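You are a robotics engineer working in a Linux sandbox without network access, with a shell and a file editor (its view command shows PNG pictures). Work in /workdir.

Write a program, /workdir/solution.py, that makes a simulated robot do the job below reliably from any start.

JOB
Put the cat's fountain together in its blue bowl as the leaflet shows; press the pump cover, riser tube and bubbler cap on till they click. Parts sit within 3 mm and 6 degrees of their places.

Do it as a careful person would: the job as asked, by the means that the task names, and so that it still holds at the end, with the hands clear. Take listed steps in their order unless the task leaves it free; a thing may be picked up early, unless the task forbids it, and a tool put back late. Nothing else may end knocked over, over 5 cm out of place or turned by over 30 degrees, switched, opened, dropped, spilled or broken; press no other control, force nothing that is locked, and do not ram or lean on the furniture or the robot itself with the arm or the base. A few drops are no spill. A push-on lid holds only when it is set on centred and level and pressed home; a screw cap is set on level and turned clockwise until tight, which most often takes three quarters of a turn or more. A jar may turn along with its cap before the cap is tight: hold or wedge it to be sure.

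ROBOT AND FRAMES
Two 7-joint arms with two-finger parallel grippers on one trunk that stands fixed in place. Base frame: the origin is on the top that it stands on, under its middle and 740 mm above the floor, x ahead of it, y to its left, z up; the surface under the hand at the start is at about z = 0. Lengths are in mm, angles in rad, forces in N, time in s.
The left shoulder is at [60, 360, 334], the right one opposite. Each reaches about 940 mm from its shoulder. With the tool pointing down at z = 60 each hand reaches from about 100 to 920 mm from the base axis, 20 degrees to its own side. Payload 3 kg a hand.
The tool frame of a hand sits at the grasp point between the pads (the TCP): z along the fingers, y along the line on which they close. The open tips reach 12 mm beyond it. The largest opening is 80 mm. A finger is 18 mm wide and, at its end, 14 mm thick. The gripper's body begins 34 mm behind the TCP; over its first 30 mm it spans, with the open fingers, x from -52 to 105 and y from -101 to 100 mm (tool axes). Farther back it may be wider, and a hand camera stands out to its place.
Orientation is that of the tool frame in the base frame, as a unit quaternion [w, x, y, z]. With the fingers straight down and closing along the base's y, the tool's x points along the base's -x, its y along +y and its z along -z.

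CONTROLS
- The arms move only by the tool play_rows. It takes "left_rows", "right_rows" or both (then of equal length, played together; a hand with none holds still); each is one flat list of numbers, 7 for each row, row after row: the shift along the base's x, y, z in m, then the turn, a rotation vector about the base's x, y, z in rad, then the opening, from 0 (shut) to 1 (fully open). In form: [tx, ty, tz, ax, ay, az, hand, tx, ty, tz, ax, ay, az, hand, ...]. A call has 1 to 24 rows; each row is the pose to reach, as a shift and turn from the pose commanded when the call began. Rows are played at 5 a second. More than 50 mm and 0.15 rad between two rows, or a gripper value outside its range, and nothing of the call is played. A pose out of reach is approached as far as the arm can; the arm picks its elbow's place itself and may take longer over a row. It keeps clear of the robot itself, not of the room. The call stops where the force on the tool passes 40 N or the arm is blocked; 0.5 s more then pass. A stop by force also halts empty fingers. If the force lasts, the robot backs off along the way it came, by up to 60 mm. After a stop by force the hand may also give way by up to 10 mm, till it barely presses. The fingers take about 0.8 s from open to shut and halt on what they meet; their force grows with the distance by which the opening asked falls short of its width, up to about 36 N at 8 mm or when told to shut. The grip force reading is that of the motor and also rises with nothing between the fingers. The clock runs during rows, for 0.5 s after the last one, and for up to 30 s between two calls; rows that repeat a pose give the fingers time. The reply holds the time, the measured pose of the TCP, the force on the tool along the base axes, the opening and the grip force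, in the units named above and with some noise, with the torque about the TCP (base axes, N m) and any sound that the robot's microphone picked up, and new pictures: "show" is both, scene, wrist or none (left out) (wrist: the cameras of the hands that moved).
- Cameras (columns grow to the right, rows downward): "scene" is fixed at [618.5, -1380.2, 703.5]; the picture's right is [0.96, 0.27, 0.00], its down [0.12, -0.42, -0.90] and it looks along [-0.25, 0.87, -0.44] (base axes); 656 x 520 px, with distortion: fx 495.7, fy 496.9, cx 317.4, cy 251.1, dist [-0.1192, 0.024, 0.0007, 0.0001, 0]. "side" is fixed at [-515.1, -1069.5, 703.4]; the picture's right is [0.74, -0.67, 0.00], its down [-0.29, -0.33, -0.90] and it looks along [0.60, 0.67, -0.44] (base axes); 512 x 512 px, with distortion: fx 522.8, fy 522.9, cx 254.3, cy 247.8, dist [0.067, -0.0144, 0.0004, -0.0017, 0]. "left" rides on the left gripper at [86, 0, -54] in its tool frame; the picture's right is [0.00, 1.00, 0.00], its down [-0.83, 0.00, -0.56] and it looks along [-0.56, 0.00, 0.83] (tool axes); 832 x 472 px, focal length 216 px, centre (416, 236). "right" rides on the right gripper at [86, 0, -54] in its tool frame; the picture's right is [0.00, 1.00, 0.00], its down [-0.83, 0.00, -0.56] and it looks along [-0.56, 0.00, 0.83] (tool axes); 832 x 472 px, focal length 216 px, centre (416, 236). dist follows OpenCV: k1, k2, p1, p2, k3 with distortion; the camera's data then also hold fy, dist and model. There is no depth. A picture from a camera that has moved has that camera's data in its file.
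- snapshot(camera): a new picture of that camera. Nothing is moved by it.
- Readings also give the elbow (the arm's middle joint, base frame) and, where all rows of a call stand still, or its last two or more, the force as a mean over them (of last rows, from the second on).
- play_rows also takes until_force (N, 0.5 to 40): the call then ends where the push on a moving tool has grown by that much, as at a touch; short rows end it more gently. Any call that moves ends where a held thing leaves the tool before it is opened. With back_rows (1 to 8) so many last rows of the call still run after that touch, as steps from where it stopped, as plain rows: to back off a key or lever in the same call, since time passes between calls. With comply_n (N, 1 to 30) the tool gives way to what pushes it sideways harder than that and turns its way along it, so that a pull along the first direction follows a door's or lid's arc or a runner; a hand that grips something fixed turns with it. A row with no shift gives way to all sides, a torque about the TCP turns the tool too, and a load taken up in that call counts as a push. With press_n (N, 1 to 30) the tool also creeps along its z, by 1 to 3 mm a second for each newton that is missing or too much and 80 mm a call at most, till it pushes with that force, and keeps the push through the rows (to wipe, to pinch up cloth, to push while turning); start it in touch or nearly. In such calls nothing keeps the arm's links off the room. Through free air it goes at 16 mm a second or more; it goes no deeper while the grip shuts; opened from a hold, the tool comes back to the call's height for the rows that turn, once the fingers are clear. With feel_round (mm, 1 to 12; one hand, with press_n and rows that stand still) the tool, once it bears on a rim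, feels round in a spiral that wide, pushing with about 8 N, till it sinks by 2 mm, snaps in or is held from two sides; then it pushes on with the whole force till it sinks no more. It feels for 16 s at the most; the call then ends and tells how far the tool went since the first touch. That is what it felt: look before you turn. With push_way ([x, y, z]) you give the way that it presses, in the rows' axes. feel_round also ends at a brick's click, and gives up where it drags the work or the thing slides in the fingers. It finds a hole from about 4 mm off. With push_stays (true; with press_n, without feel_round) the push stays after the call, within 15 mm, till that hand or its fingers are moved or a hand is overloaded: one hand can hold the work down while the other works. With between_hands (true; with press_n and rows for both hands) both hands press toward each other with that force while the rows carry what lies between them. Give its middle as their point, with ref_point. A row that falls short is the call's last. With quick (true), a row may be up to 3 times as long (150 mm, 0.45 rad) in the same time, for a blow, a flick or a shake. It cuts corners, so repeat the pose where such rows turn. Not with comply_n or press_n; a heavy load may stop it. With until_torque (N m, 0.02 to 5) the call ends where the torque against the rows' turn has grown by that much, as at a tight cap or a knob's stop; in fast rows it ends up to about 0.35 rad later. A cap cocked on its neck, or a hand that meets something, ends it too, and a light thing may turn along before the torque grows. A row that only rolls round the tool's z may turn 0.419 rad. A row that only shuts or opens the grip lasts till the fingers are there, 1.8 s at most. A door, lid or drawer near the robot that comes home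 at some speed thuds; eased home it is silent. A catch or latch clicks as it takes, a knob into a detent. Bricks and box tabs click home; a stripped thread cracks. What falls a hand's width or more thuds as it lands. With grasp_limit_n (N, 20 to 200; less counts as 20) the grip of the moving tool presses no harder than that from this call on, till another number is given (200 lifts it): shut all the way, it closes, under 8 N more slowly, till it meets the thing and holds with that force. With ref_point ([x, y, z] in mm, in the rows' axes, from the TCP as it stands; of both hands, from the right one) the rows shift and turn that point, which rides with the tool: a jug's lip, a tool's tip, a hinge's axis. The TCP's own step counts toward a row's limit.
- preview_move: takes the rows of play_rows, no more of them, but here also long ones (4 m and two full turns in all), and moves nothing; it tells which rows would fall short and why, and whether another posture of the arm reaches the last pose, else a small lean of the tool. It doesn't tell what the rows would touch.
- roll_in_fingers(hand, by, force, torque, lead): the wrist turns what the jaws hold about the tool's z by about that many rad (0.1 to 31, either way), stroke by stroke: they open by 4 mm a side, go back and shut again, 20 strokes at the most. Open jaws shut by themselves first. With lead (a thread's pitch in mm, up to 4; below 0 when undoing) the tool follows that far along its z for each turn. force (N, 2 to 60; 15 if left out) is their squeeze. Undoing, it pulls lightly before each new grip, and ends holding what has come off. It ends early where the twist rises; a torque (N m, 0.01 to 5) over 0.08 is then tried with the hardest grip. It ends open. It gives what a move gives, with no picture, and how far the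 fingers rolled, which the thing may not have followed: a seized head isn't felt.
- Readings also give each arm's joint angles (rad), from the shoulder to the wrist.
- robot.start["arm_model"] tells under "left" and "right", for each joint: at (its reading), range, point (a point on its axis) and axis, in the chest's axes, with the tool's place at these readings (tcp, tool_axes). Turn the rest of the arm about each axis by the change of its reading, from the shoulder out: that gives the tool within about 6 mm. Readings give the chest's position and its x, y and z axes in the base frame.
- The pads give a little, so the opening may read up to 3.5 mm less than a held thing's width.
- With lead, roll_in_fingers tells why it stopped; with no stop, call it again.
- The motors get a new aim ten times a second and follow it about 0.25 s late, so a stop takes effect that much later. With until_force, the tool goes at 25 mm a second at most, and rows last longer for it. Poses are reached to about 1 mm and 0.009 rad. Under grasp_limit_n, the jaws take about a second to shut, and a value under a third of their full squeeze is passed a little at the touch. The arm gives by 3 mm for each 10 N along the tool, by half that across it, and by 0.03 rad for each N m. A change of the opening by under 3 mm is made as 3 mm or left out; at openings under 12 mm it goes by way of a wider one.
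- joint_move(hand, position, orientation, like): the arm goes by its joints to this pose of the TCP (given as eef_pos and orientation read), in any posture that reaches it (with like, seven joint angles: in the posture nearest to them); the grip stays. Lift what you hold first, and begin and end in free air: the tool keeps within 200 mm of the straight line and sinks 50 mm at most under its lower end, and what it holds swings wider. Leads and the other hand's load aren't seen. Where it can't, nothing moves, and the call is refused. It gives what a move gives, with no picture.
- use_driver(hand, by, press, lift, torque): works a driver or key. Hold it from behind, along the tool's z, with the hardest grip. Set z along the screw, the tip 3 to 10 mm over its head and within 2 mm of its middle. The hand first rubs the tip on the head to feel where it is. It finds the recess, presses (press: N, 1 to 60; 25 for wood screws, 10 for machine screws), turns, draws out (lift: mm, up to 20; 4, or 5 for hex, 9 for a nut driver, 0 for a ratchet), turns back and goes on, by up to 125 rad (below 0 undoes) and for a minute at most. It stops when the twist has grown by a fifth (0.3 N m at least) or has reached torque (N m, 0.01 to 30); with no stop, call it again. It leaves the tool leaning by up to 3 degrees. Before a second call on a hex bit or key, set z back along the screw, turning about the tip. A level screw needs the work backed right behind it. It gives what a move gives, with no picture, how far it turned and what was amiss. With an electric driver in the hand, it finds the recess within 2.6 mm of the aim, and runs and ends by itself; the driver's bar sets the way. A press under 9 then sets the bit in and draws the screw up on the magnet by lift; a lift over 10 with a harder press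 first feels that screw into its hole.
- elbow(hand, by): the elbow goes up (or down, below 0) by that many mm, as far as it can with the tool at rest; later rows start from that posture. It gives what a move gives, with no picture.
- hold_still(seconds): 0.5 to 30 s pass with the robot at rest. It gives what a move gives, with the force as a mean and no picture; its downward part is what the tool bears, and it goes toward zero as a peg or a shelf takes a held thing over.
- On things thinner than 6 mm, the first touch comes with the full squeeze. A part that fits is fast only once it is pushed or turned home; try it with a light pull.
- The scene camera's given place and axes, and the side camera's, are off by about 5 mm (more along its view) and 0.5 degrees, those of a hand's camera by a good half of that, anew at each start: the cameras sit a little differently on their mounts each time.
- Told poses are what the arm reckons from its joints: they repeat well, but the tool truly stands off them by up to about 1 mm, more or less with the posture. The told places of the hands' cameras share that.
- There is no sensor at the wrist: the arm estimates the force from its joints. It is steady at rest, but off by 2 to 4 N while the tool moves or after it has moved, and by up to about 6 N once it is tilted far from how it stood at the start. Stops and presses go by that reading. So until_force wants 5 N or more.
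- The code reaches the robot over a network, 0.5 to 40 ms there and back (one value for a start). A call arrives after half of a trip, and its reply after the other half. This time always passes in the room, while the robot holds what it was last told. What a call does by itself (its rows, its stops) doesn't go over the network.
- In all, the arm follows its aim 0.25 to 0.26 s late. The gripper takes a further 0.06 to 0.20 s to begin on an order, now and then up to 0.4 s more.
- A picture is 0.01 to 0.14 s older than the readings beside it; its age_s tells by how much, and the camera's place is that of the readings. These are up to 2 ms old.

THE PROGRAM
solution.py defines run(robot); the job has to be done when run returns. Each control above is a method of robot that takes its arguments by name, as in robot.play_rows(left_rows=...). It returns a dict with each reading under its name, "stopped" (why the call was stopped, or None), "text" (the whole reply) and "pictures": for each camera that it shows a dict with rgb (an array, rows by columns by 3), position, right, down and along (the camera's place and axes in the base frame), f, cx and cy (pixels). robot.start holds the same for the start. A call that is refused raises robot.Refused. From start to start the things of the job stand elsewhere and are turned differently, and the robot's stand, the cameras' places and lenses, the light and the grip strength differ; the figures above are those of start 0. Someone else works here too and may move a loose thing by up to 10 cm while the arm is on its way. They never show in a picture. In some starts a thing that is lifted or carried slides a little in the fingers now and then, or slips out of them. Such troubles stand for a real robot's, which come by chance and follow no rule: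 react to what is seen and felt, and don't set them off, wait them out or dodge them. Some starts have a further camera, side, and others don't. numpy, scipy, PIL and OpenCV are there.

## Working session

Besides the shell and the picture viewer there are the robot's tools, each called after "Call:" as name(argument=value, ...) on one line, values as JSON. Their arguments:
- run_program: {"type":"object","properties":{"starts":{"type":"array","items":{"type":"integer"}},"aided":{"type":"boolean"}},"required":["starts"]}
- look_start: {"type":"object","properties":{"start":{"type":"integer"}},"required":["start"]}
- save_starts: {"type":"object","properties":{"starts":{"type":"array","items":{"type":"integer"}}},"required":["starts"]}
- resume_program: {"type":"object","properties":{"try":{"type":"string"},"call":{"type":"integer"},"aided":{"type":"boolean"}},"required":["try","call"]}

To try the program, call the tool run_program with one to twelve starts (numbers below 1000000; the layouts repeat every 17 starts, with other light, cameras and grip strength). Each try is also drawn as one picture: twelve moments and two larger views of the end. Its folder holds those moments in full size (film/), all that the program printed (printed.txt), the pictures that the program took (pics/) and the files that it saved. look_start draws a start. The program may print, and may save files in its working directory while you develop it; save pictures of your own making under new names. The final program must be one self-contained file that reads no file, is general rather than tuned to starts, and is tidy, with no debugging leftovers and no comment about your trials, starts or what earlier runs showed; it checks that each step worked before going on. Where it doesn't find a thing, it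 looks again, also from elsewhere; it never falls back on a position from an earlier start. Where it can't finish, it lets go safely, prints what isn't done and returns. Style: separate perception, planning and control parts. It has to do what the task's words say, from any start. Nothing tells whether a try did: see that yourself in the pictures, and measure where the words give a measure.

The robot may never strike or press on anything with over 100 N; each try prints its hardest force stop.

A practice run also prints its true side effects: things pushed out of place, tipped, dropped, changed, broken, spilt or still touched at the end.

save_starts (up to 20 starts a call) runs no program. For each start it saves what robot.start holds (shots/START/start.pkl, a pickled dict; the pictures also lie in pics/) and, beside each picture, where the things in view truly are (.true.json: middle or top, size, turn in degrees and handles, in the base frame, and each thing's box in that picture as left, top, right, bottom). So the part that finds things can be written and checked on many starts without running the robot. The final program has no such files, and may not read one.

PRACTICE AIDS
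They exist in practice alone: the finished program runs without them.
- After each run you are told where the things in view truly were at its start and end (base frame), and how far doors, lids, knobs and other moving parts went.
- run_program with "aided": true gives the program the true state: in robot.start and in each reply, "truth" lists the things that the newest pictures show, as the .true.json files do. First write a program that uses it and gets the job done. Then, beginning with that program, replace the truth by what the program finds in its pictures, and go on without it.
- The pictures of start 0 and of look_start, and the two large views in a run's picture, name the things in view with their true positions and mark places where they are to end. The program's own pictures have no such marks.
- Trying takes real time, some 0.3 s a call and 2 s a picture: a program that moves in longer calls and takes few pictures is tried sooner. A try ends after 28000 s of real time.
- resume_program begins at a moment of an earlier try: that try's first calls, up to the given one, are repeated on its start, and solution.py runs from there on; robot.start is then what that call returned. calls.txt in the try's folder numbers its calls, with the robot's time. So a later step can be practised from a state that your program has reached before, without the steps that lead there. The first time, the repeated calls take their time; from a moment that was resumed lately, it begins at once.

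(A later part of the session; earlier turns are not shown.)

Call:
run_program(starts=[200,201,202,203,204,205,206,207,208,209,210,211])

```text
start 200: the program ran to its end; ended at 404 s after 276 calls; force stops 0; side effects: none; picture: runs/026_start200/film.png
truly, at the start (base frame, mm): fountain bowl middle [314.0, -348.0, 30.0], turned -89.0 degrees; pump motor middle [143.0, -249.0, 11.0], turned -121.0 degrees; impeller middle [221.0, -487.0, 18.0], turned -81.0 degrees; foam sleeve middle [225.0, -563.0, 13.0], turned -90.0 degrees; filter holder middle [375.0, -560.0, 11.0], turned -65.0 degrees; charcoal cartridge middle [146.0, -512.0, 8.0], turned -84.0 degrees; charcoal cartridge middle [183.0, -635.0, 8.0], turned -106.0 degrees; drinking disc middle [392.0, -137.0, 11.0], turned -100.0 degrees; spout cup middle [114.0, -116.0, 14.0], turned -102.0 degrees; pump cover middle [226.0, -116.0, 15.0], turned -88.0 degrees; riser tube middle [188.0, -726.0, 35.0], turned -110.0 degrees; bubbler cap middle [281.0, -782.0, 8.0], turned -96.0 degrees; fountain leaflet middle [604.0, -400.0, 133.0], turned -90.0 degrees; impeller stand middle [221.0, -487.0, 6.0], turned -81.0 degrees
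truly, at the end (base frame, mm): fountain bowl middle [314.0, -348.0, 30.0], turned -89.0 degrees; pump motor middle [314.0, -348.0, 17.0], turned -100.0 degrees; impeller middle [315.0, -347.0, 25.0], turned 32.0 degrees; foam sleeve middle [313.0, -348.0, 19.0], turned -45.0 degrees; filter holder middle [314.0, -348.0, 47.0], turned -90.0 degrees; charcoal cartridge middle [314.0, -403.0, 47.0], turned -79.0 degrees; charcoal cartridge middle [314.0, -293.0, 47.0], turned -102.0 degrees; drinking disc middle [315.0, -347.0, 65.0], turned -99.0 degrees; spout cup middle [315.0, -347.0, 90.0], turned 92.0 degrees; pump cover middle [314.0, -348.0, 39.0], turned -163.0 degrees; riser tube middle [314.0, -347.0, 78.0], turned 173.0 degrees; bubbler cap middle [315.0, -347.0, 113.0], turned -155.0 degrees; yellow t-shirt middle [416.0, 261.0, 2.0], its own corners (two of the hem, then the upper outer ends) [[166.0, 398.0, 2.0], [207.0, 67.0, 2.0], [561.0, 24.0, 3.0], [499.0, 525.0, 3.0]], the middle of its top edge [617.0, 285.0, 2.0], 100% lying open; impeller stand middle [221.0, -487.0, 6.0], turned -81.0 degrees; fountain leaflet middle [604.0, -400.0, 133.0], turned -90.0 degrees; white clothespin middle [235.0, 15.0, 8.0], turned 14.0 degrees
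The fountain is assembled.
real 690 s, robot 404 s

start 201: the program ran to its end; ended at 479 s after 330 calls; force stops 0; side effects: none; picture: runs/026_start201/film.png
truly, at the start (base frame, mm): fountain bowl middle [310.0, -350.0, 30.0], turned -90.0 degrees; pump motor middle [154.0, -266.0, 11.0], turned -105.0 degrees; impeller middle [152.0, -415.0, 18.0], turned -96.0 degrees; foam sleeve middle [203.0, -546.0, 13.0], turned -100.0 degrees; filter holder middle [375.0, -560.0, 11.0], turned -65.0 degrees; charcoal cartridge middle [194.0, -631.0, 8.0], turned -87.0 degrees; charcoal cartridge middle [105.0, -701.0, 8.0], turned -107.0 degrees; drinking disc middle [378.0, -125.0, 11.0], turned -83.0 degrees; spout cup middle [111.0, -103.0, 14.0], turned -91.0 degrees; pump cover middle [207.0, -198.0, 15.0], turned -56.0 degrees; riser tube middle [212.0, -701.0, 35.0], turned -109.0 degrees; bubbler cap middle [222.0, -764.0, 8.0], turned -108.0 degrees; fountain leaflet middle [604.0, -403.0, 133.0], turned -90.0 degrees; white clothespin middle [235.0, 15.0, 8.0], turned 14.0 degrees
truly, at the end (base frame, mm): fountain bowl middle [309.0, -351.0, 30.0], turned -91.0 degrees; pump motor middle [310.0, -351.0, 17.0], turned -116.0 degrees; foam sleeve middle [309.0, -350.0, 19.0], turned -55.0 degrees; filter holder middle [309.0, -351.0, 47.0], turned -90.0 degrees; charcoal cartridge middle [309.0, -295.0, 47.0], turned -97.0 degrees; charcoal cartridge middle [310.0, -406.0, 47.0], turned 3.0 degrees; drinking disc middle [310.0, -350.0, 65.0], turned -67.0 degrees; spout cup middle [310.0, -350.0, 90.0], turned -16.0 degrees; pump cover middle [310.0, -351.0, 39.0], turned -146.0 degrees; riser tube middle [310.0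, -351.0, 78.0], turned 177.0 degrees; bubbler cap middle [310.0, -351.0, 113.0], turned -152.0 degrees; yellow t-shirt middle [416.0, 261.0, 2.0], its own corners (two of the hem, then the upper outer ends) [[166.0, 398.0, 2.0], [207.0, 67.0, 2.0], [561.0, 24.0, 3.0], [499.0, 525.0, 3.0]], the middle of its top edge [617.0, 285.0, 2.0], 100% lying open; fountain leaflet middle [604.0, -403.0, 133.0], turned -90.0 degrees; impeller stand middle [152.0, -415.0, 6.0], turned -96.0 degrees; white clothespin middle [235.0, 15.0, 8.0], turned 14.0 degrees; folded blue t-shirt middle [448.0, 672.0, 31.0], turned -89.0 degrees
pump motor: it is not where it was seen
The fountain is assembled.
real 782 s, robot 479 s

start 202: the program ran to its end; ended at 457 s after 313 calls; force stops 0; side effects: none; picture: runs/026_start202/film.png
truly, at the start (base frame, mm): fountain bowl middle [330.0, -345.0, 30.0], turned -89.0 degrees; pump motor middle [193.0, -241.0, 11.0], turned -95.0 degrees; impeller middle [195.0, -394.0, 18.0], turned -81.0 degrees; foam sleeve middle [225.0, -563.0, 13.0], turned -90.0 degrees; filter holder middle [375.0, -560.0, 11.0], turned -65.0 degrees; charcoal cartridge middle [151.0, -511.0, 8.0], turned -59.0 degrees; charcoal cartridge middle [348.0, -735.0, 8.0], turned -107.0 degrees; drinking disc middle [383.0, -136.0, 11.0], turned -88.0 degrees; spout cup middle [185.0, -61.0, 14.0], turned -80.0 degrees; pump cover middle [215.0, -186.0, 15.0], turned -79.0 degrees; riser tube middle [216.0, -632.0, 35.0], turned -102.0 degrees; bubbler cap middle [237.0, -708.0, 8.0], turned -109.0 degrees; fountain leaflet middle [606.0, -379.0, 133.0], turned -90.0 degrees; impeller stand middle [195.0, -394.0, 6.0], turned -81.0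 degrees
truly, at the end (base frame, mm): fountain bowl middle [329.0, -346.0, 30.0], turned -86.0 degrees; impeller middle [330.0, -345.0, 25.0], turned -59.0 degrees; foam sleeve middle [329.0, -345.0, 19.0], turned -60.0 degrees; filter holder middle [329.0, -345.0, 47.0], turned -91.0 degrees; charcoal cartridge middle [328.0, -400.0, 47.0], turned -65.0 degrees; charcoal cartridge middle [330.0, -290.0, 47.0], turned -103.0 degrees; drinking disc middle [329.0, -345.0, 65.0], turned -134.0 degrees; spout cup middle [329.0, -345.0, 90.0], turned -139.0 degrees; riser tube middle [329.0, -345.0, 78.0], turned -11.0 degrees; bubbler cap middle [329.0, -345.0, 113.0], turned 86.0 degrees; yellow t-shirt middle [416.0, 261.0, 2.0], its own corners (two of the hem, then the upper outer ends) [[166.0, 398.0, 2.0], [207.0, 67.0, 2.0], [561.0, 24.0, 3.0], [499.0, 525.0, 3.0]], the middle of its top edge [617.0, 285.0, 2.0], 100% lying open; impeller stand middle [195.0, -394.0, 6.0], turned -80.0 degrees; white clothespin middle [235.0, 15.0, 8.0], turned 14.0 degrees; fountain leaflet middle [606.0, -379.0, 133.0], turned -90.0 degrees; folded blue t-shirt middle [448.0, 672.0, 31.0], turned -89.0 degrees; folded green t-shirt middle [446.0, 675.0, 10.0], turned -91.0 degrees
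The fountain is assembled.
real 775 s, robot 457 s

start 203: the program ran to its end; ended at 555 s after 376 calls; force stops 0; side effects: none; picture: runs/026_start203/film.png
truly, at the start (base frame, mm): fountain bowl middle [310.0, -350.0, 30.0], turned -90.0 degrees; pump motor middle [167.0, -311.0, 11.0], turned -119.0 degrees; impeller middle [152.0, -414.0, 18.0], turned -108.0 degrees; foam sleeve middle [225.0, -563.0, 13.0], turned -90.0 degrees; filter holder middle [375.0, -560.0, 11.0], turned -65.0 degrees; charcoal cartridge middle [155.0, -561.0, 8.0], turned -111.0 degrees; charcoal cartridge middle [166.0, -668.0, 8.0], turned -111.0 degrees; drinking disc middle [375.0, -140.0, 11.0], turned -91.0 degrees; spout cup middle [147.0, -149.0, 14.0], turned -73.0 degrees; pump cover middle [253.0, -128.0, 15.0], turned -90.0 degrees; riser tube middle [229.0, -669.0, 35.0], turned -112.0 degrees; bubbler cap middle [358.0, -793.0, 8.0], turned -118.0 degrees; white clothespin middle [235.0, 15.0, 8.0], turned 14.0 degrees; fountain leaflet middle [604.0, -400.0, 133.0], turned -90.0 degrees; impeller stand middle [152.0, -414.0, 6.0], turned -108.0 degrees; yellow t-shirt middle [416.0, 261.0, 2.0], its own corners (two of the hem, then the upper outer ends) [[166.0, 398.0, 2.0], [207.0, 67.0, 2.0], [561.0, 24.0, 3.0], [499.0, 525.0, 3.0]], the middle of its top edge [617.0, 285.0, 2.0], 100% lying open
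truly, at the end (base frame, mm): fountain bowl middle [310.0, -347.0, 30.0], turned -67.0 degrees; pump motor middle [311.0, -348.0, 17.0], turned 8.0 degrees; foam sleeve middle [310.0, -347.0, 19.0], turned -45.0 degrees; filter holder middle [310.0, -348.0, 47.0], turned -90.0 degrees; charcoal cartridge middle [310.0, -293.0, 47.0], turned -31.0 degrees; charcoal cartridge middle [310.0, -403.0, 47.0], turned -17.0 degrees; drinking disc middle [311.0, -348.0, 65.0], turned -61.0 degrees; spout cup middle [311.0, -348.0, 90.0], turned -133.0 degrees; pump cover middle [311.0, -348.0, 39.0], turned -120.0 degrees; riser tube middle [311.0, -348.0, 78.0], turned 113.0 degrees; bubbler cap middle [311.0, -348.0, 113.0], turned -178.0 degrees; yellow t-shirt middle [416.0, 261.0, 2.0], its own corners (two of the hem, then the upper outer ends) [[166.0, 398.0, 2.0], [207.0, 67.0, 2.0], [561.0, 24.0, 3.0], [499.0, 525.0, 3.0]], the middle of its top edge [617.0, 285.0, 2.0], 100% lying open; fountain leaflet middle [604.0, -400.0, 133.0], turned -90.0 degrees; impeller stand middle [152.0, -415.0, 6.0], turned -108.0 degrees; white clothespin middle [235.0, 15.0, 8.0], turned 14.0 degrees; folded blue t-shirt middle [448.0, 672.0, 31.0], turned -89.0 degrees
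The fountain is assembled.
real 926 s, robot 555 s

start 204: the program ran to its end; ended at 410 s after 276 calls; force stops 0; side effects: none; picture: runs/026_start204/film.png
truly, at the start (base frame, mm): fountain bowl middle [295.0, -346.0, 30.0], turned -91.0 degrees; pump motor middle [240.0, -209.0, 11.0], turned -78.0 degrees; impeller middle [137.0, -472.0, 18.0], turned -126.0 degrees; foam sleeve middle [225.0, -563.0, 13.0], turned -90.0 degrees; filter holder middle [375.0, -560.0, 11.0], turned -65.0 degrees; charcoal cartridge middle [109.0, -635.0, 8.0], turned -129.0 degrees; charcoal cartridge middle [209.0, -671.0, 8.0], turned -80.0 degrees; drinking disc middle [393.0, -149.0, 11.0], turned -91.0 degrees; spout cup middle [235.0, -74.0, 14.0], turned -115.0 degrees; pump cover middle [119.0, -163.0, 15.0], turned -65.0 degrees; riser tube middle [167.0, -575.0, 35.0], turned -64.0 degrees; bubbler cap middle [191.0, -785.0, 8.0], turned -108.0 degrees; fountain leaflet middle [605.0, -379.0, 133.0], turned -90.0 degrees
truly, at the end (base frame, mm): fountain bowl middle [295.0, -346.0, 30.0], turned -91.0 degrees; impeller middle [296.0, -346.0, 25.0], turned 46.0 degrees; foam sleeve middle [294.0, -346.0, 19.0], turned -30.0 degrees; filter holder middle [295.0, -346.0, 47.0], turned -90.0 degrees; charcoal cartridge middle [295.0, -290.0, 47.0], turned -109.0 degrees; charcoal cartridge middle [294.0, -401.0, 47.0], turned 25.0 degrees; drinking disc middle [296.0, -346.0, 65.0], turned -91.0 degrees; spout cup middle [295.0, -346.0, 90.0], turned 79.0 degrees; pump cover middle [295.0, -346.0, 39.0], turned -95.0 degrees; riser tube middle [295.0, -346.0, 78.0], turned 12.0 degrees; bubbler cap middle [295.0, -346.0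, 113.0], turned -152.0 degrees; yellow t-shirt middle [416.0, 261.0, 2.0], its own corners (two of the hem, then the upper outer ends) [[166.0, 398.0, 2.0], [207.0, 67.0, 2.0], [561.0, 24.0, 3.0], [499.0, 525.0, 3.0]], the middle of its top edge [617.0, 285.0, 2.0], 100% lying open; impeller stand middle [137.0, -472.0, 6.0], turned -126.0 degrees; white clothespin middle [235.0, 15.0, 8.0], turned 14.0 degrees; fountain leaflet middle [605.0, -379.0, 133.0], turned -90.0 degrees; folded blue t-shirt middle [448.0, 672.0, 31.0], turned -89.0 degrees
The fountain is assembled.
real 740 s, robot 410 s

start 205: the program ran to its end; ended at 515 s after 350 calls; force stops 0; side effects: none; picture: runs/026_start205/film.png
truly, at the start (base frame, mm): fountain bowl middle [310.0, -350.0, 30.0], turned -90.0 degrees; pump motor middle [173.0, -330.0, 11.0], turned -95.0 degrees; impeller middle [144.0, -457.0, 18.0], turned -72.0 degrees; foam sleeve middle [221.0, -539.0, 13.0], turned -94.0 degrees; filter holder middle [375.0, -560.0, 11.0], turned -65.0 degrees; charcoal cartridge middle [168.0, -647.0, 8.0], turned -88.0 degrees; charcoal cartridge middle [219.0, -732.0, 8.0], turned -55.0 degrees; drinking disc middle [381.0, -145.0, 11.0], turned -98.0 degrees; spout cup middle [97.0, -115.0, 14.0], turned -128.0 degrees; pump cover middle [101.0, -193.0, 15.0], turned -116.0 degrees; riser tube middle [161.0, -573.0, 35.0], turned -73.0 degrees; bubbler cap middle [402.0, -719.0, 8.0], turned -67.0 degrees; white clothespin middle [235.0, 15.0, 8.0], turned 14.0 degrees; yellow t-shirt middle [416.0, 261.0, 2.0], its own corners (two of the hem, then the upper outer ends) [[166.0, 398.0, 2.0], [207.0, 67.0, 2.0], [561.0, 24.0, 3.0], [499.0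, 525.0, 3.0]], the middle of its top edge [617.0, 285.0, 2.0], 100% lying open
truly, at the end (base frame, mm): fountain bowl middle [313.0, -349.0, 30.0], turned -87.0 degrees; pump motor middle [314.0, -348.0, 17.0], turned 3.0 degrees; impeller middle [314.0, -348.0, 25.0], turned 135.0 degrees; foam sleeve middle [313.0, -348.0, 19.0], turned -33.0 degrees; filter holder middle [314.0, -348.0, 47.0], turned -89.0 degrees; charcoal cartridge middle [313.0, -292.0, 47.0], turned -82.0 degrees; charcoal cartridge middle [314.0, -403.0, 47.0], turned 57.0 degrees; drinking disc middle [314.0, -349.0, 65.0], turned -99.0 degrees; spout cup middle [313.0, -348.0, 90.0], turned -113.0 degrees; pump cover middle [314.0, -348.0, 39.0], turned -176.0 degrees; riser tube middle [314.0, -348.0, 78.0], turned -43.0 degrees; bubbler cap middle [314.0, -348.0, 113.0], turned -157.0 degrees; yellow t-shirt middle [416.0, 261.0, 2.0], its own corners (two of the hem, then the upper outer ends) [[166.0, 398.0, 2.0], [207.0, 67.0, 2.0], [561.0, 24.0, 3.0], [499.0, 525.0, 3.0]], the middle of its top edge [617.0, 285.0, 2.0], 100% lying open; impeller stand middle [144.0, -457.0, 6.0], turned -72.0 degrees; fountain leaflet middle [604.0, -400.0, 133.0], turned -90.0 degrees; white clothespin middle [235.0, 15.0, 8.0], turned 14.0 degrees
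drinking disc: it is not where it was seen
The fountain is assembled.
real 843 s, robot 515 s

start 206: the program ran to its end; ended at 534 s after 362 calls; force stops 0; side effects: none; picture: runs/026_start206/film.png
truly, at the start (base frame, mm): fountain bowl middle [315.0, -393.0, 30.0], turned -88.0 degrees; pump motor middle [181.0, -273.0, 11.0], turned -121.0 degrees; impeller middle [155.0, -458.0, 18.0], turned -99.0 degrees; foam sleeve middle [184.0, -546.0, 13.0], turned -89.0 degrees; filter holder middle [375.0, -610.0, 11.0], turned -65.0 degrees; charcoal cartridge middle [134.0, -624.0, 8.0], turned -85.0 degrees; charcoal cartridge middle [216.0, -806.0, 8.0], turned -73.0 degrees; drinking disc middle [396.0, -162.0, 11.0], turned -95.0 degrees; spout cup middle [254.0, -111.0, 14.0], turned -111.0 degrees; pump cover middle [250.0, -196.0, 15.0], turned -86.0 degrees; riser tube middle [232.0, -709.0, 35.0], turned -71.0 degrees; bubbler cap middle [186.0, -713.0, 8.0], turned -102.0 degrees; yellow t-shirt middle [416.0, 211.0, 2.0], its own corners (two of the hem, then the upper outer ends) [[166.0, 348.0, 2.0], [207.0, 17.0, 2.0], [561.0, -26.0, 3.0], [499.0, 475.0, 3.0]], the middle of its top edge [617.0, 235.0, 2.0], 100% lying open; white clothespin middle [235.0, -35.0, 8.0], turned 14.0 degrees; fountain leaflet middle [604.0, -450.0, 133.0], turned -90.0 degrees
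truly, at the end (base frame, mm): fountain bowl middle [315.0, -394.0, 30.0], turned -88.0 degrees; impeller middle [315.0, -394.0, 25.0], turned 76.0 degrees; foam sleeve middle [315.0, -394.0, 19.0], turned -45.0 degrees; filter holder middle [315.0, -394.0, 47.0], turned -90.0 degrees; charcoal cartridge middle [315.0, -339.0, 47.0], turned -125.0 degrees; charcoal cartridge middle [315.0, -449.0, 47.0], turned 72.0 degrees; drinking disc middle [315.0, -394.0, 65.0], turned -94.0 degrees; pump cover middle [315.0, -394.0, 39.0], turned -161.0 degrees; riser tube middle [315.0, -394.0, 78.0], turned -175.0 degrees; bubbler cap middle [315.0, -394.0, 113.0], turned -162.0 degrees; yellow t-shirt middle [416.0, 211.0, 2.0], its own corners (two of the hem, then the upper outer ends) [[166.0, 348.0, 2.0], [207.0, 17.0, 2.0], [561.0, -26.0, 3.0], [499.0, 475.0, 3.0]], the middle of its top edge [617.0, 235.0, 2.0], 100% lying open; folded blue t-shirt middle [448.0, 622.0, 31.0], turned -89.0 degrees; impeller stand middle [155.0, -458.0, 6.0], turned -99.0 degrees; folded green t-shirt middle [446.0, 625.0, 10.0], turned -91.0 degrees; red tin middle [250.0, 600.0, 18.0], turned -90.0 degrees; fountain leaflet middle [604.0, -450.0, 133.0], turned -90.0 degrees
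pump motor: it slipped out of the fingers
pump motor: the right arm was stopped on its way: stopped (right hand): the held thing left the tool; the commanded pose is now the measured one
The fountain is assembled.
real 851 s, robot 534 s

start 207: the program ran to its end; ended at 690 s after 459 calls; force stops 0; side effects: none; picture: runs/026_start207/film.png
truly, at the start (base frame, mm): fountain bowl middle [283.0, -348.0, 30.0], turned -91.0 degrees; pump motor middle [142.0, -267.0, 11.0], turned -112.0 degrees; impeller middle [147.0, -453.0, 18.0], turned -83.0 degrees; foam sleeve middle [225.0, -563.0, 13.0], turned -90.0 degrees; filter holder middle [375.0, -560.0, 11.0], turned -65.0 degrees; charcoal cartridge middle [154.0, -559.0, 8.0], turned -70.0 degrees; charcoal cartridge middle [204.0, -673.0, 8.0], turned -73.0 degrees; drinking disc middle [397.0, -120.0, 11.0], turned -97.0 degrees; spout cup middle [138.0, -138.0, 14.0], turned -116.0 degrees; pump cover middle [265.0, -123.0, 15.0], turned -103.0 degrees; riser tube middle [330.0, -722.0, 35.0], turned -93.0 degrees; bubbler cap middle [217.0, -738.0, 8.0], turned -74.0 degrees; fountain leaflet middle [603.0, -408.0, 133.0], turned -90.0 degrees; white clothespin middle [235.0, 15.0, 8.0], turned 14.0 degrees; impeller stand middle [147.0, -453.0, 6.0], turned -83.0 degrees
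truly, at the end (base frame, mm): fountain bowl middle [283.0, -350.0, 30.0], turned -90.0 degrees; pump motor middle [284.0, -350.0, 17.0], turned -102.0 degrees; impeller middle [284.0, -350.0, 25.0], turned -30.0 degrees; foam sleeve middle [283.0, -351.0, 19.0], turned -45.0 degrees; filter holder middle [283.0, -350.0, 47.0], turned 90.0 degrees; charcoal cartridge middle [283.0, -405.0, 47.0], turned -36.0 degrees; charcoal cartridge middle [283.0, -295.0, 47.0], turned -113.0 degrees; drinking disc middle [284.0, -350.0, 65.0], turned -67.0 degrees; spout cup middle [284.0, -350.0, 90.0], turned 154.0 degrees; pump cover middle [284.0, -350.0, 39.0], turned -130.0 degrees; riser tube middle [284.0, -350.0, 78.0], turned 176.0 degrees; bubbler cap middle [284.0, -350.0, 113.0], turned -149.0 degrees; yellow t-shirt middle [416.0, 261.0, 2.0], its own corners (two of the hem, then the upper outer ends) [[166.0, 398.0, 2.0], [207.0, 67.0, 2.0], [561.0, 24.0, 3.0], [499.0, 525.0, 3.0]], the middle of its top edge [617.0, 285.0, 2.0], 100% lying open; impeller stand middle [147.0, -453.0, 6.0], turned -83.0 degrees; fountain leaflet middle [603.0, -408.0, 133.0], turned -90.0 degrees; white clothespin middle [235.0, 15.0, 8.0], turned 14.0 degrees
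pump motor: it is not where it was seen
pump motor: it is not where it was seen
pump motor: it is not where it was seen
pump motor: it is not to be seen
The fountain is assembled.
real 1025 s, robot 690 s

start 208: the program ran to its end; ended at 492 s after 337 calls; force stops 0; side effects: none; picture: runs/026_start208/film.png
truly, at the start (base frame, mm): fountain bowl middle [310.0, -350.0, 30.0], turned -90.0 degrees; pump motor middle [269.0, -221.0, 11.0], turned -97.0 degrees; impeller middle [143.0, -429.0, 18.0], turned -124.0 degrees; foam sleeve middle [222.0, -570.0, 13.0], turned -95.0 degrees; filter holder middle [375.0, -560.0, 11.0], turned -65.0 degrees; charcoal cartridge middle [149.0, -549.0, 8.0], turned -73.0 degrees; charcoal cartridge middle [148.0, -724.0, 8.0], turned -120.0 degrees; drinking disc middle [392.0, -137.0, 11.0], turned -86.0 degrees; spout cup middle [220.0, -71.0, 14.0], turned -93.0 degrees; pump cover middle [233.0, -164.0, 15.0], turned -102.0 degrees; riser tube middle [328.0, -719.0, 35.0], turned -89.0 degrees; bubbler cap middle [303.0, -775.0, 8.0], turned -75.0 degrees; fountain leaflet middle [604.0, -417.0, 133.0], turned -90.0 degrees; impeller stand middle [143.0, -429.0, 6.0], turned -124.0 degrees
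truly, at the end (base frame, mm): fountain bowl middle [309.0, -351.0, 30.0], turned -89.0 degrees; pump motor middle [310.0, -350.0, 17.0], turned -177.0 degrees; impeller middle [310.0, -350.0, 25.0], turned -171.0 degrees; foam sleeve middle [309.0, -350.0, 19.0], turned -48.0 degrees; filter holder middle [310.0, -352.0, 47.0], turned -89.0 degrees; charcoal cartridge middle [309.0, -296.0, 47.0], turned 24.0 degrees; charcoal cartridge middle [310.0, -407.0, 47.0], turned -10.0 degrees; drinking disc middle [310.0, -350.0, 65.0], turned 130.0 degrees; spout cup middle [310.0, -350.0, 90.0], turned 43.0 degrees; riser tube middle [310.0, -350.0, 78.0], turned 180.0 degrees; bubbler cap middle [310.0, -350.0, 113.0], turned -120.0 degrees; yellow t-shirt middle [416.0, 261.0, 2.0], its own corners (two of the hem, then the upper outer ends) [[166.0, 398.0, 2.0], [207.0, 67.0, 2.0], [561.0, 24.0, 3.0], [499.0, 525.0, 3.0]], the middle of its top edge [617.0, 285.0, 2.0], 100% lying open; fountain leaflet middle [604.0, -417.0, 133.0], turned -90.0 degrees; impeller stand middle [143.0, -429.0, 6.0], turned -124.0 degrees; white clothespin middle [235.0, 15.0, 8.0], turned 14.0 degrees; folded blue t-shirt middle [448.0, 672.0, 31.0], turned -89.0 degrees
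pump cover: it is not where it was seen
drinking disc: the right arm was stopped on its way: stopped (right hand): the held thing left the tool; the commanded pose is now the measured one
The fountain is assembled.
real 829 s, robot 492 s

start 209: the program ran to its end; ended at 480 s after 325 calls; force stops 0; side effects: none; picture: runs/026_start209/film.png
truly, at the start (base frame, mm): fountain bowl middle [310.0, -350.0, 30.0], turned -90.0 degrees; pump motor middle [180.0, -285.0, 11.0], turned -86.0 degrees; impeller middle [154.0, -489.0, 18.0], turned -73.0 degrees; foam sleeve middle [195.0, -562.0, 13.0], turned -85.0 degrees; filter holder middle [375.0, -560.0, 11.0], turned -65.0 degrees; charcoal cartridge middle [218.0, -635.0, 8.0], turned -81.0 degrees; charcoal cartridge middle [192.0, -708.0, 8.0], turned -84.0 degrees; drinking disc middle [370.0, -134.0, 11.0], turned -92.0 degrees; spout cup middle [106.0, -156.0, 14.0], turned -111.0 degrees; pump cover middle [228.0, -172.0, 15.0], turned -71.0 degrees; riser tube middle [429.0, -715.0, 35.0], turned -114.0 degrees; bubbler cap middle [388.0, -757.0, 8.0], turned -81.0 degrees; white clothespin middle [235.0, 15.0, 8.0], turned 14.0 degrees; yellow t-shirt middle [416.0, 261.0, 2.0], its own corners (two of the hem, then the upper outer ends) [[166.0, 398.0, 2.0], [207.0, 67.0, 2.0], [561.0, 24.0, 3.0], [499.0, 525.0, 3.0]], the middle of its top edge [617.0, 285.0, 2.0], 100% lying open; fountain leaflet middle [603.0, -378.0, 133.0], turned -90.0 degrees
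truly, at the end (base frame, mm): fountain bowl middle [309.0, -352.0, 30.0], turned -93.0 degrees; pump motor middle [310.0, -351.0, 17.0], turned 0.0 degrees; impeller middle [310.0, -351.0, 25.0], turned -4.0 degrees; foam sleeve middle [309.0, -352.0, 19.0], turned -27.0 degrees; filter holder middle [310.0, -351.0, 47.0], turned -92.0 degrees; charcoal cartridge middle [309.0, -405.0, 47.0], turned 13.0 degrees; charcoal cartridge middle [312.0, -296.0, 47.0], turned -79.0 degrees; drinking disc middle [310.0, -351.0, 65.0], turned -92.0 degrees; spout cup middle [310.0, -351.0, 90.0], turned 84.0 degrees; pump cover middle [310.0, -351.0, 39.0], turned -145.0 degrees; riser tube middle [310.0, -351.0, 78.0], turned 142.0 degrees; bubbler cap middle [310.0, -351.0, 113.0], turned -157.0 degrees; yellow t-shirt middle [416.0, 261.0, 2.0], its own corners (two of the hem, then the upper outer ends) [[166.0, 398.0, 2.0], [207.0, 67.0, 2.0], [561.0, 24.0, 3.0], [499.0, 525.0, 3.0]], the middle of its top edge [617.0, 285.0, 2.0], 100% lying open; impeller stand middle [154.0, -489.0, 6.0], turned -73.0 degrees; white clothespin middle [235.0, 15.0, 8.0], turned 14.0 degrees; fountain leaflet middle [603.0, -378.0, 133.0], turned -90.0 degrees
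The fountain is assembled.
real 807 s, robot 480 s

start 210: the program ran to its end; ended at 410 s after 280 calls; force stops 0; side effects: none; picture: runs/026_start210/film.png
truly, at the start (base frame, mm): fountain bowl middle [311.0, -349.0, 30.0], turned -90.0 degrees; pump motor middle [268.0, -153.0, 11.0], turned -87.0 degrees; impeller middle [167.0, -494.0, 18.0], turned -110.0 degrees; foam sleeve middle [213.0, -579.0, 13.0], turned -87.0 degrees; filter holder middle [375.0, -560.0, 11.0], turned -65.0 degrees; charcoal cartridge middle [129.0, -559.0, 8.0], turned -75.0 degrees; charcoal cartridge middle [177.0, -726.0, 8.0], turned -99.0 degrees; drinking disc middle [394.0, -135.0, 11.0], turned -94.0 degrees; spout cup middle [141.0, -66.0, 14.0], turned -77.0 degrees; pump cover middle [151.0, -191.0, 15.0], turned -125.0 degrees; riser tube middle [402.0, -712.0, 35.0], turned -120.0 degrees; bubbler cap middle [205.0, -779.0, 8.0], turned -102.0 degrees; fountain leaflet middle [607.0, -278.0, 133.0], turned -90.0 degrees; impeller stand middle [167.0, -494.0, 6.0], turned -110.0 degrees; white clothespin middle [235.0, 15.0, 8.0], turned 14.0 degrees
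truly, at the end (base frame, mm): fountain bowl middle [311.0, -349.0, 30.0], turned -90.0 degrees; pump motor middle [311.0, -349.0, 17.0], turned -131.0 degrees; foam sleeve middle [311.0, -349.0, 19.0], turned -26.0 degrees; filter holder middle [311.0, -350.0, 47.0], turned -91.0 degrees; charcoal cartridge middle [312.0, -294.0, 47.0], turned -29.0 degrees; charcoal cartridge middle [310.0, -405.0, 47.0], turned 10.0 degrees; drinking disc middle [311.0, -349.0, 65.0], turned -79.0 degrees; spout cup middle [311.0, -349.0, 90.0], turned 164.0 degrees; pump cover middle [311.0, -349.0, 39.0], turned -140.0 degrees; riser tube middle [311.0, -349.0, 78.0], turned 135.0 degrees; bubbler cap middle [311.0, -349.0, 113.0], turned -148.0 degrees; yellow t-shirt middle [416.0, 261.0, 2.0], its own corners (two of the hem, then the upper outer ends) [[166.0, 398.0, 2.0], [207.0, 67.0, 2.0], [561.0, 24.0, 3.0], [499.0, 525.0, 3.0]], the middle of its top edge [617.0, 285.0, 2.0], 100% lying open; impeller stand middle [167.0, -494.0, 6.0], turned -110.0 degrees; white clothespin middle [235.0, 15.0, 8.0], turned 14.0 degrees; folded blue t-shirt middle [448.0, 672.0, 31.0], turned -89.0 degrees; folded green t-shirt middle [446.0, 675.0, 10.0], turned -91.0 degrees
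charcoal cartridge: it is not where it was seen
The fountain is assembled.
real 697 s, robot 410 s

start 211: the program ran to its end; ended at 479 s after 326 calls; force stops 0; side effects: none; picture: runs/026_start211/film.png
truly, at the start (base frame, mm): fountain bowl middle [310.0, -350.0, 30.0], turned -90.0 degrees; pump motor middle [148.0, -236.0, 11.0], turned -108.0 degrees; impeller middle [172.0, -438.0, 18.0], turned -122.0 degrees; foam sleeve middle [218.0, -574.0, 13.0], turned -89.0 degrees; filter holder middle [375.0, -560.0, 11.0], turned -65.0 degrees; charcoal cartridge middle [141.0, -525.0, 8.0], turned -83.0 degrees; charcoal cartridge middle [123.0, -706.0, 8.0], turned -99.0 degrees; drinking disc middle [366.0, -132.0, 11.0], turned -90.0 degrees; spout cup middle [100.0, -112.0, 14.0], turned -55.0 degrees; pump cover middle [215.0, -175.0, 15.0], turned -100.0 degrees; riser tube middle [240.0, -703.0, 35.0], turned -64.0 degrees; bubbler cap middle [384.0, -754.0, 8.0], turned -74.0 degrees; fountain leaflet middle [604.0, -400.0, 133.0], turned -90.0 degrees; impeller stand middle [172.0, -438.0, 6.0], turned -122.0 degrees
truly, at the end (base frame, mm): fountain bowl middle [310.0, -350.0, 30.0], turned -90.0 degrees; pump motor middle [310.0, -350.0, 17.0], turned -117.0 degrees; foam sleeve middle [309.0, -350.0, 19.0], turned -44.0 degrees; filter holder middle [310.0, -350.0, 47.0], turned -90.0 degrees; charcoal cartridge middle [309.0, -295.0, 47.0], turned 42.0 degrees; charcoal cartridge middle [310.0, -406.0, 47.0], turned 11.0 degrees; drinking disc middle [310.0, -350.0, 65.0], turned -90.0 degrees; spout cup middle [310.0, -350.0, 90.0], turned -10.0 degrees; pump cover middle [310.0, -350.0, 39.0],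 turned -175.0 degrees; riser tube middle [310.0, -350.0, 78.0], turned -155.0 degrees; bubbler cap middle [310.0, -350.0, 113.0], turned -149.0 degrees; yellow t-shirt middle [416.0, 261.0, 2.0], its own corners (two of the hem, then the upper outer ends) [[166.0, 398.0, 2.0], [207.0, 67.0, 2.0], [561.0, 24.0, 3.0], [499.0, 525.0, 3.0]], the middle of its top edge [617.0, 285.0, 2.0], 100% lying open; impeller stand middle [172.0, -438.0, 6.0], turned -122.0 degrees; fountain leaflet middle [604.0, -400.0, 133.0], turned -90.0 degrees; white clothespin middle [235.0, 15.0, 8.0], turned 14.0 degrees; folded blue t-shirt middle [448.0, 672.0, 31.0], turned -89.0 degrees
foam sleeve: the fingers missed it
The fountain is assembled.
real 807 s, robot 479 s
```

```bash
cd /workdir && ls runs/026_start206 | head -20 && for s in 201 205 206 207 208 210 211; do echo "=== $s"; grep -n -e TROUBLE -e examine -e 'inventory' -e REFUSED runs/026_start$s/log.txt | grep -v snapshot | cut -c1-260; done
```

```text
calls.txt
film
film.png
log.txt
pics
printed.txt
s004_look_from_motor.pkl
s004_look_from_motor.png
s006_look_from_motor.pkl
s006_look_from_motor.png
s008_look_from_motor.pkl
s008_look_from_motor.png
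s010_look_from_motor.pkl
s010_look_from_motor.png
s012_look_from_motor.pkl
s012_look_from_motor.png
s016_look_from_motor.pkl
s016_look_from_motor.png
s018_look_from_motor.pkl
s018_look_from_motor.png
=== 201
34:   # inventory disc [ 379.2 -124.6    0. ] tilt0.0 s0.84; holde [ 376.2 -560.4   -0. ] tilt0.0 s0.79; cap [ 222.3 -763.6   -0. ] tilt0.0 s0.86; cup [ 112.3 -101.9   -0. ] tilt0.0 s0.91; tube [ 213.1 -700.3    0. ] tilt0.0 s0.85; sleev [ 205.3 -545.3   -0. ]
42:   # !!!!! TROUBLE it is not where it was seen | last: motor [ 155.1 -265.9   -0. ] tilt0.0 s0.16; motor [ 151.5 -257.8   -0. ] tilt0.0 s0.22
61:   # inventory disc [ 379.2 -124.6    0. ] tilt0.0 s0.84; holde [ 376.2 -560.4   -0. ] tilt0.0 s0.79; cap [ 222.3 -763.6   -0. ] tilt0.0 s0.86; cup [ 112.3 -101.9   -0. ] tilt0.0 s0.91; tube [ 213.1 -700.3    0. ] tilt0.0 s0.85; sleev [ 205.3 -545.3   -0. ]
72:   # examine [ 161. -173.   -0.] -> motor [ 159.  -172.5    0.7] tilt0.4 s0.71 [ 159. -173.   12.] |  19s
253:173 joint_move REFUSED it found no way there; nothing moved [-1.39  0.13  1.1   2.71  1.83 -0.23  0.82]
285:196 joint_move REFUSED it found no way there; nothing moved [-1.94 -0.3   1.83  2.54  0.9   1.36  0.28]
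341:234 joint_move REFUSED it found no way there; nothing moved [ 1.4  -0.08 -2.06  2.8   2.31 -0.46 -0.74]
344:237 joint_move REFUSED it found no way there; nothing moved [ 1.45 -0.46 -1.83  2.67  2.69 -0.45  1.79]
394:271 joint_move REFUSED it found no way there; nothing moved [ 2.78  0.15 -1.78  2.19 -1.04  0.16  0.07]
396:273 joint_move REFUSED it found no way there; nothing moved [ 2.78  0.15 -1.78  2.19 -1.04  0.16  0.07]
398:275 joint_move REFUSED it found no way there; nothing moved [ 2.78  0.15 -1.78  2.19 -1.04  0.16  0.07]
415:285 joint_move REFUSED it found no way there; nothing moved [ 1.82  0.12 -0.98  2.79 -1.4  -0.05  0.52]
453:314 joint_move REFUSED it found no way there; nothing moved [ 0.88 -0.21 -1.08  2.74  2.78 -0.53 -0.74]
=== 205
33:   # inventory disc [ 381.6 -144.6   -0. ] tilt0.0 s0.79; holde [ 375.1 -560.3   -0. ] tilt0.0 s0.72; tube [ 160.9 -573.3   -0. ] tilt0.0 s0.79; cup [  97.9 -115.6    0. ] tilt0.0 s0.79; cap [ 402.5 -719.3   -0. ] tilt0.0 s0.78; sleev [ 222.2 -538.9   -0. ]
334:232 joint_move REFUSED it found no way there; nothing moved [ 1.38 -0.42 -2.05  2.64  2.82 -0.47  1.3 ]
359:   # !!!!! TROUBLE it is not where it was seen | last: disc [ 381.1 -144.3    0. ] tilt0.0 s0.10; disc [ 386.8 -138.5   -0. ] tilt0.0 s0.12
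378:   # inventory cup [  97.9 -115.6    0. ] tilt0.0 s0.79; cap [ 402.5 -719.3   -0. ] tilt0.0 s0.78; stand [ 144.1 -456.7    0. ] tilt0.0 s0.62; disc [ 329.8 -101.2    0. ] tilt0.0 s0.78
410:283 joint_move REFUSED it found no way there; nothing moved [ 2.78  0.12 -1.71  2.22 -1.05  0.2   0.09]
412:285 joint_move REFUSED it found no way there; nothing moved [ 2.78  0.12 -1.71  2.22 -1.05  0.2   0.09]
414:287 joint_move REFUSED it found no way there; nothing moved [ 2.78  0.12 -1.71  2.22 -1.05  0.2   0.09]
415:288 joint_move REFUSED it found no way there; nothing moved [ 2.77  0.16 -1.75  2.19 -0.95  0.25  0.12]
428:298 joint_move REFUSED it found no way there; nothing moved [ 1.9  -0.1  -0.96  2.77 -1.6   0.14  0.22]
433:303 joint_move REFUSED it found no way there; nothing moved [ 2.22  0.26 -2.02  2.73  0.44  0.57 -3.16]
437:307 joint_move REFUSED it found no way there; nothing moved [ 2.34 -0.37 -1.71  2.69  2.37 -0.53  0.23]
438:308 joint_move REFUSED it found no way there; nothing moved [ 2.3  -0.21 -1.78  2.7   1.89 -0.25 -0.62]
472:333 joint_move REFUSED it found no way there; nothing moved [ 0.97 -0.24 -1.35  2.72  2.67 -0.54 -0.15]
=== 206
34:   # inventory disc [ 396.1 -162.8   -0. ] tilt0.0 s0.80; holde [ 375.8 -611.4    0. ] tilt0.0 s0.80; tube [ 232.4 -709.9    0. ] tilt0.0 s0.80; cup [ 254.8 -111.1    0. ] tilt0.0 s0.81; cap [ 186.8 -714.3   -0. ] tilt0.0 s0.82; cover [ 251.  -197.5    0. ]
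51:   # !!!!! TROUBLE it slipped out of the fingers | last: motor [ 180.9 -273.2   -0. ] tilt0.0 s0.62; motor [ 180.9 -273.1   -0. ] tilt0.0 s0.62
70:   # inventory disc [ 396.1 -162.8   -0. ] tilt0.0 s0.80; holde [ 375.8 -611.4    0. ] tilt0.0 s0.80; tube [ 232.4 -709.9    0. ] tilt0.0 s0.80; cup [ 254.8 -111.1    0. ] tilt0.0 s0.81; cap [ 186.8 -714.3   -0. ] tilt0.0 s0.82; cover [ 251.  -197.5    0. ]
74:   # examine [ 175. -289.    0.] -> motor [ 174.9 -288.5   -1.5] tilt1.1 s0.59 [ 175. -289.   10.] |  7s
110:   # !!!!! TROUBLE the right arm was stopped on its way: stopped (right hand): the held thing left the tool; the commanded pose is now the measured one | last: motor [ 216.4 -272.5   -0. ] tilt0.0 s0.75; motor [ 216.4 -272.5   -0. ] tilt0.0 s0.75
130:   # inventory disc [ 396.1 -162.8   -0. ] tilt0.0 s0.80; holde [ 375.8 -611.4    0. ] tilt0.0 s0.80; tube [ 232.4 -709.9    0. ] tilt0.0 s0.80; cup [ 254.8 -111.1    0. ] tilt0.0 s0.81; cap [ 186.8 -714.3   -0. ] tilt0.0 s0.82; cover [ 251.  -197.5    0. 
140:   # examine [ 309. -255.    0.] -> motor [ 306.7 -262.5   15.8] tilt89.1 s0.52 [ 305. -252.   16.] |  15s
148:   # examine [ 305. -252.   -0.] -> motor [ 307.  -262.5   17.3] tilt90.3 s0.51 [ 306. -252.   17.] |  10s
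162:109 joint_move REFUSED it found no way there; nothing moved [-1.11 -0.76  1.81  2.56 -2.14 -0.01 -2.61]
215:148 joint_move REFUSED it found no way there; nothing moved [-2.01 -0.15  2.29  2.77  2.55 -0.25 -1.24]
265:182 joint_move REFUSED it found no way there; nothing moved [ 0.38 -1.59 -0.22  2.38  2.78  0.28 -0.93]
266:183 joint_move REFUSED it found no way there; nothing moved [ 0.1  -1.13  0.02  2.45  2.74  0.12 -0.9 ]
269:186 joint_move REFUSED it found no way there; nothing moved [ 0.38 -1.59 -0.22  2.38  2.78  0.28 -0.93]
270:187 joint_move REFUSED it found no way there; nothing moved [ 0.24 -1.36 -0.1   2.41  2.76  0.2  -0.91]
311:217 joint_move REFUSED it found no way there; nothing moved [-1.35  0.14  0.96  2.68  1.84 -0.23 -1.29]
344:240 joint_move REFUSED it found no way there; nothing moved [-2.18 -0.3   1.87  2.53  0.94  1.34  0.31]
403:281 joint_move REFUSED it found no way there; nothing moved [-1.7   0.47  1.22  2.59  2.73 -0.49  1.69]
463:323 joint_move REFUSED it found no way there; nothing moved [-1.71  0.27  1.97  2.78  2.63 -0.52 -0.15]
=== 207
34:   # inventory holde [ 375.4 -559.8    0. ] tilt0.0 s0.79; disc [ 397.3 -119.1    0. ] tilt0.0 s0.80; cup [ 139.1 -139.1    0. ] tilt0.0 s0.87; tube [ 330.6 -721.9   -0. ] tilt0.0 s0.80; cap [ 219.  -736.7    0. ] tilt0.0 s0.77; sleev [ 226.6 -563.    -0. ]
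42:   # !!!!! TROUBLE it is not where it was seen | last: motor [ 142.8 -267.2   -0. ] tilt0.0 s0.42; motor [ 142.8 -267.2   -0. ] tilt0.0 s0.41
61:   # inventory holde [ 375.4 -559.8    0. ] tilt0.0 s0.79; disc [ 397.3 -119.1    0. ] tilt0.0 s0.80; cup [ 139.1 -139.1    0. ] tilt0.0 s0.87; tube [ 330.6 -721.9   -0. ] tilt0.0 s0.80; cap [ 219.  -736.7    0. ] tilt0.0 s0.77; sleev [ 226.6 -563.    -0. ]
65:   # examine [ 144. -268.   -0.] -> motor [ 142.8 -267.5   -2.1] tilt1.0 s0.50 [ 143. -267.    9.] |  7s
92:   # !!!!! TROUBLE it is not where it was seen | last: motor [ 142.9 -267.5   -2. ] tilt1.0 s0.41; motor [ 142.9 -267.5   -2. ] tilt1.0 s0.41
111:   # inventory holde [ 375.4 -559.8    0. ] tilt0.0 s0.79; disc [ 397.3 -119.1    0. ] tilt0.0 s0.80; cup [ 139.1 -139.1    0. ] tilt0.0 s0.87; tube [ 330.6 -721.9   -0. ] tilt0.0 s0.80; cap [ 219.  -736.7    0. ] tilt0.0 s0.77; sleev [ 226.6 -563.    -0. 
115:   # examine [ 145. -267.   -0.] -> motor [ 142.5 -267.3   -2.4] tilt0.4 s0.48 [ 142. -267.    9.] |  7s
121:   # !!!!! TROUBLE it is not where it was seen | last: motor [ 143.2 -267.4   -2.4] tilt0.4 s0.42; motor [ 143.2 -267.4   -2.4] tilt0.4 s0.42
140:   # inventory holde [ 375.4 -559.8    0. ] tilt0.0 s0.79; disc [ 397.3 -119.1    0. ] tilt0.0 s0.80; cup [ 139.1 -139.1    0. ] tilt0.0 s0.87; tube [ 330.6 -721.9   -0. ] tilt0.0 s0.80; cap [ 219.  -736.7    0. ] tilt0.0 s0.77; sleev [ 226.6 -563.    -0. 
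144:   # examine [ 143. -268.   -0.] -> None None |  7s
151:   # examine [ 226. -360.    0.] -> None None |  11s
159:   # examine [ 322. -373.    6.] -> None None |  16s
168:   # examine [ 401. -425.    0.] -> None None |  13s
177:   # examine [  81. -920.    0.] -> None None |  13s
187:   # examine [ 271. -145.    0.] -> motor [ 264.5 -126.    23.6] tilt176.3 s0.42 [ 265. -126.   13.] |  16s
210:   # inventory holde [ 375.4 -559.8    0. ] tilt0.0 s0.79; disc [ 397.3 -119.1    0. ] tilt0.0 s0.80; cup [ 139.1 -139.1    0. ] tilt0.0 s0.87; tube [ 330.6 -721.9   -0. ] tilt0.0 s0.80; cap [ 219.  -736.7    0. ] tilt0.0 s0.77; sleev [ 226.6 -563.    -0. 
215:   # examine [ 144. -267.   -0.] -> None None |  10s
222:   # examine [ 227. -361.    0.] -> None None |  11s
231:   # examine [ 322. -373.    6.] -> None None |  16s
240:   # examine [ 397. -426.    0.] -> None None |  16s
249:   # examine [  82. -921.    0.] -> None None |  16s
257:   # examine [ 352. -466.    0.] -> None None |  12s
258:   # !!!!! TROUBLE it is not to be seen | last: motor [ 338.1 -438.1   10.6] tilt92.7 s0.14; motor [ 364.6 -467.5   11.1] tilt91.9 s0.24
277:   # inventory holde [ 375.4 -559.8    0. ] tilt0.0 s0.79; disc [ 397.3 -119.1    0. ] tilt0.0 s0.80; cup [ 139.1 -139.1    0. ] tilt0.0 s0.87; tube [ 330.6 -721.9   -0. ] tilt0.0 s0.80; cap [ 219.  -736.7    0. ] tilt0.0 s0.77; sleev [ 226.6 -563.    -0. 
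281:   # examine [ 143. -268.   -0.] -> motor [ 143.6 -267.3   -2.3] tilt2.1 s0.47 [ 143. -267.    9.] |  8s
472:316 joint_move REFUSED it found no way there; nothing moved [-1.47  0.19  1.27  2.69  1.83 -0.19  0.57]
503:338 joint_move REFUSED it found no way there; nothing moved [-2.23 -0.04  2.34  2.61  0.49  1.27  0.28]
=== 208
34:   # inventory disc [ 394.3 -136.2    0. ] tilt0.0 s0.80; holde [ 375.9 -559.7   -0. ] tilt0.0 s0.78; cup [221.  -70.6   0. ] tilt0.0 s0.91; tube [ 328.4 -718.2    0. ] tilt0.0 s0.81; cap [ 302.5 -775.1    0. ] tilt0.0 s0.77; cover [ 234.7 -162.5    0. ] ti
152:   # !!!!! TROUBLE it is not where it was seen | last: cover [ 234.7 -162.4    0. ] tilt0.0 s0.10; cover [ 237.3 -162.6   -0. ] tilt0.0 s0.09
172:   # inventory disc [ 394.3 -136.2    0. ] tilt0.0 s0.80; holde [ 375.9 -559.7   -0. ] tilt0.0 s0.78; cup [221.  -70.6   0. ] tilt0.0 s0.91; tube [ 328.4 -718.2    0. ] tilt0.0 s0.81; cap [ 302.5 -775.1    0. ] tilt0.0 s0.77; sleev [ 224.  -569.2   -0. ] t
182:   # examine [ 264. -230.    0.] -> cover [ 264.7 -229.9    0.2] tilt0.4 s0.63 [ 265. -230.   15.] |  18s
249:169 joint_move REFUSED it found no way there; nothing moved [-1.2   0.18  1.    2.63  1.87 -0.2   0.79]
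282:193 joint_move REFUSED it found no way there; nothing moved [-2.32 -0.13  2.32  2.53  0.65  1.28  0.31]
341:234 joint_move REFUSED it found no way there; nothing moved [ 1.61 -0.51 -2.02  2.45  2.75 -0.53  1.79]
371:   # !!!!! TROUBLE the right arm was stopped on its way: stopped (right hand): the held thing left the tool; the commanded pose is now the measured one | last: disc [ 392.2 -136.8    0.2] tilt0.0 s0.76; disc [ 392.2 -136.8    0.2] tilt0.0 s0.76
390:   # inventory cup [221.  -70.6   0. ] tilt0.0 s0.91; cap [ 302.5 -775.1    0. ] tilt0.0 s0.77; stand [ 146.2 -428.7   -0. ] tilt0.0 s0.70; disc [ 396.5 -160.2    0. ] tilt0.0 s0.81
432:296 joint_move REFUSED it found no way there; nothing moved [ 1.19 -0.05 -0.66  2.65  2.79 -0.49 -0.56]
462:317 joint_move REFUSED it found no way there; nothing moved [ 0.62  0.04 -1.08  2.7   1.65 -0.02  0.68]
465:320 joint_move REFUSED it found no way there; nothing moved [ 1.06 -0.31 -1.13  2.83  2.57 -0.52  0.72]
=== 210
34:   # inventory disc [ 394.6 -134.1   -0. ] tilt0.0 s0.81; holde [ 376.1 -559.4   -0. ] tilt0.0 s0.80; cup [140.4 -63.9   0. ] tilt0.0 s0.86; tube [ 402.5 -710.9    0. ] tilt0.0 s0.81; cap [ 205.1 -777.8   -0. ] tilt0.0 s0.77; sleev [ 214.1 -578.    -0. ] ti
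157:105 joint_move REFUSED it found no way there; nothing moved [-1.1   0.21  0.95  2.58  1.88 -0.19 -0.31]
214:   # !!!!! TROUBLE it is not where it was seen | last: cartr [ 130.  -558.5   -0. ] tilt0.0 s0.17; cartr [ 135.4 -556.     0. ] tilt0.0 s0.15
235:   # inventory disc [ 394.6 -134.1   -0. ] tilt0.0 s0.81; cup [140.4 -63.9   0. ] tilt0.0 s0.86; cap [ 205.1 -777.8   -0. ] tilt0.0 s0.77; stand [ 167.1 -493.2   -0. ] tilt0.0 s0.67; cartr [ 177.5 -724.6   -0. ] tilt0.0 s0.68
246:   # examine [ 189. -567.   -0.] -> cartr [ 188.7 -566.5    0.6] tilt1.1 s0.84 [ 189. -566.    9.] |  17s
292:198 joint_move REFUSED it found no way there; nothing moved [ 1.29 -0.43 -1.78  2.74  2.69 -0.53  1.3 ]
353:241 joint_move REFUSED it found no way there; nothing moved [ 1.66 -0.17 -1.51  2.66  2.8  -0.52  0.46]
382:261 joint_move REFUSED it found no way there; nothing moved [ 0.95  0.12 -1.37  2.7   1.89 -0.03  0.6 ]
385:264 joint_move REFUSED it found no way there; nothing moved [ 1.67 -0.16 -1.51  2.66  2.8  -0.52  0.46]
=== 211
34:   # inventory disc [ 366.3 -130.7    0. ] tilt0.0 s0.84; holde [ 375.7 -559.1   -0. ] tilt0.0 s0.77; tube [ 241. -702.    0.] tilt0.0 s0.84; cup [  99.7 -111.8    0. ] tilt0.0 s0.81; sleev [ 218.4 -572.6   -0. ] tilt0.0 s0.85; stand [ 172.5 -437.    -0. ] 
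182:   # !!!!! TROUBLE the fingers missed it | last: sleev [ 218.2 -573.     0.1] tilt0.0 s0.82; sleev [ 218.2 -573.     0.1] tilt0.0 s0.82
202:   # inventory disc [ 366.3 -130.7    0. ] tilt0.0 s0.84; holde [ 375.7 -559.1   -0. ] tilt0.0 s0.77; tube [ 241. -702.    0.] tilt0.0 s0.84; cup [  99.7 -111.8    0. ] tilt0.0 s0.81; sleev [ 218.2 -573.     0.1] tilt0.0 s0.82; stand [ 172.5 -437.    -0. ]
244:168 joint_move REFUSED it found no way there; nothing moved [-1.31  0.14  1.05  2.7   1.84 -0.23  0.76]
277:192 joint_move REFUSED it found no way there; nothing moved [-1.94 -0.3   1.84  2.53  0.9   1.36  0.28]
335:232 joint_move REFUSED it found no way there; nothing moved [ 1.58 -0.44 -2.12  2.58  2.8  -0.5   1.3 ]
396:275 joint_move REFUSED it found no way there; nothing moved [ 1.95 -0.12 -0.93  2.77 -1.45  0.19  0.37]
401:280 joint_move REFUSED it found no way there; nothing moved [ 2.06  0.28 -1.84  2.66  0.47  0.61 -3.36]
405:284 joint_move REFUSED it found no way there; nothing moved [ 1.83 -0.12 -1.36  2.78  1.84 -0.15 -0.9 ]
439:309 joint_move REFUSED it found no way there; nothing moved [ 1.1  -0.2  -1.18  2.72  2.78 -0.53  0.14]
```

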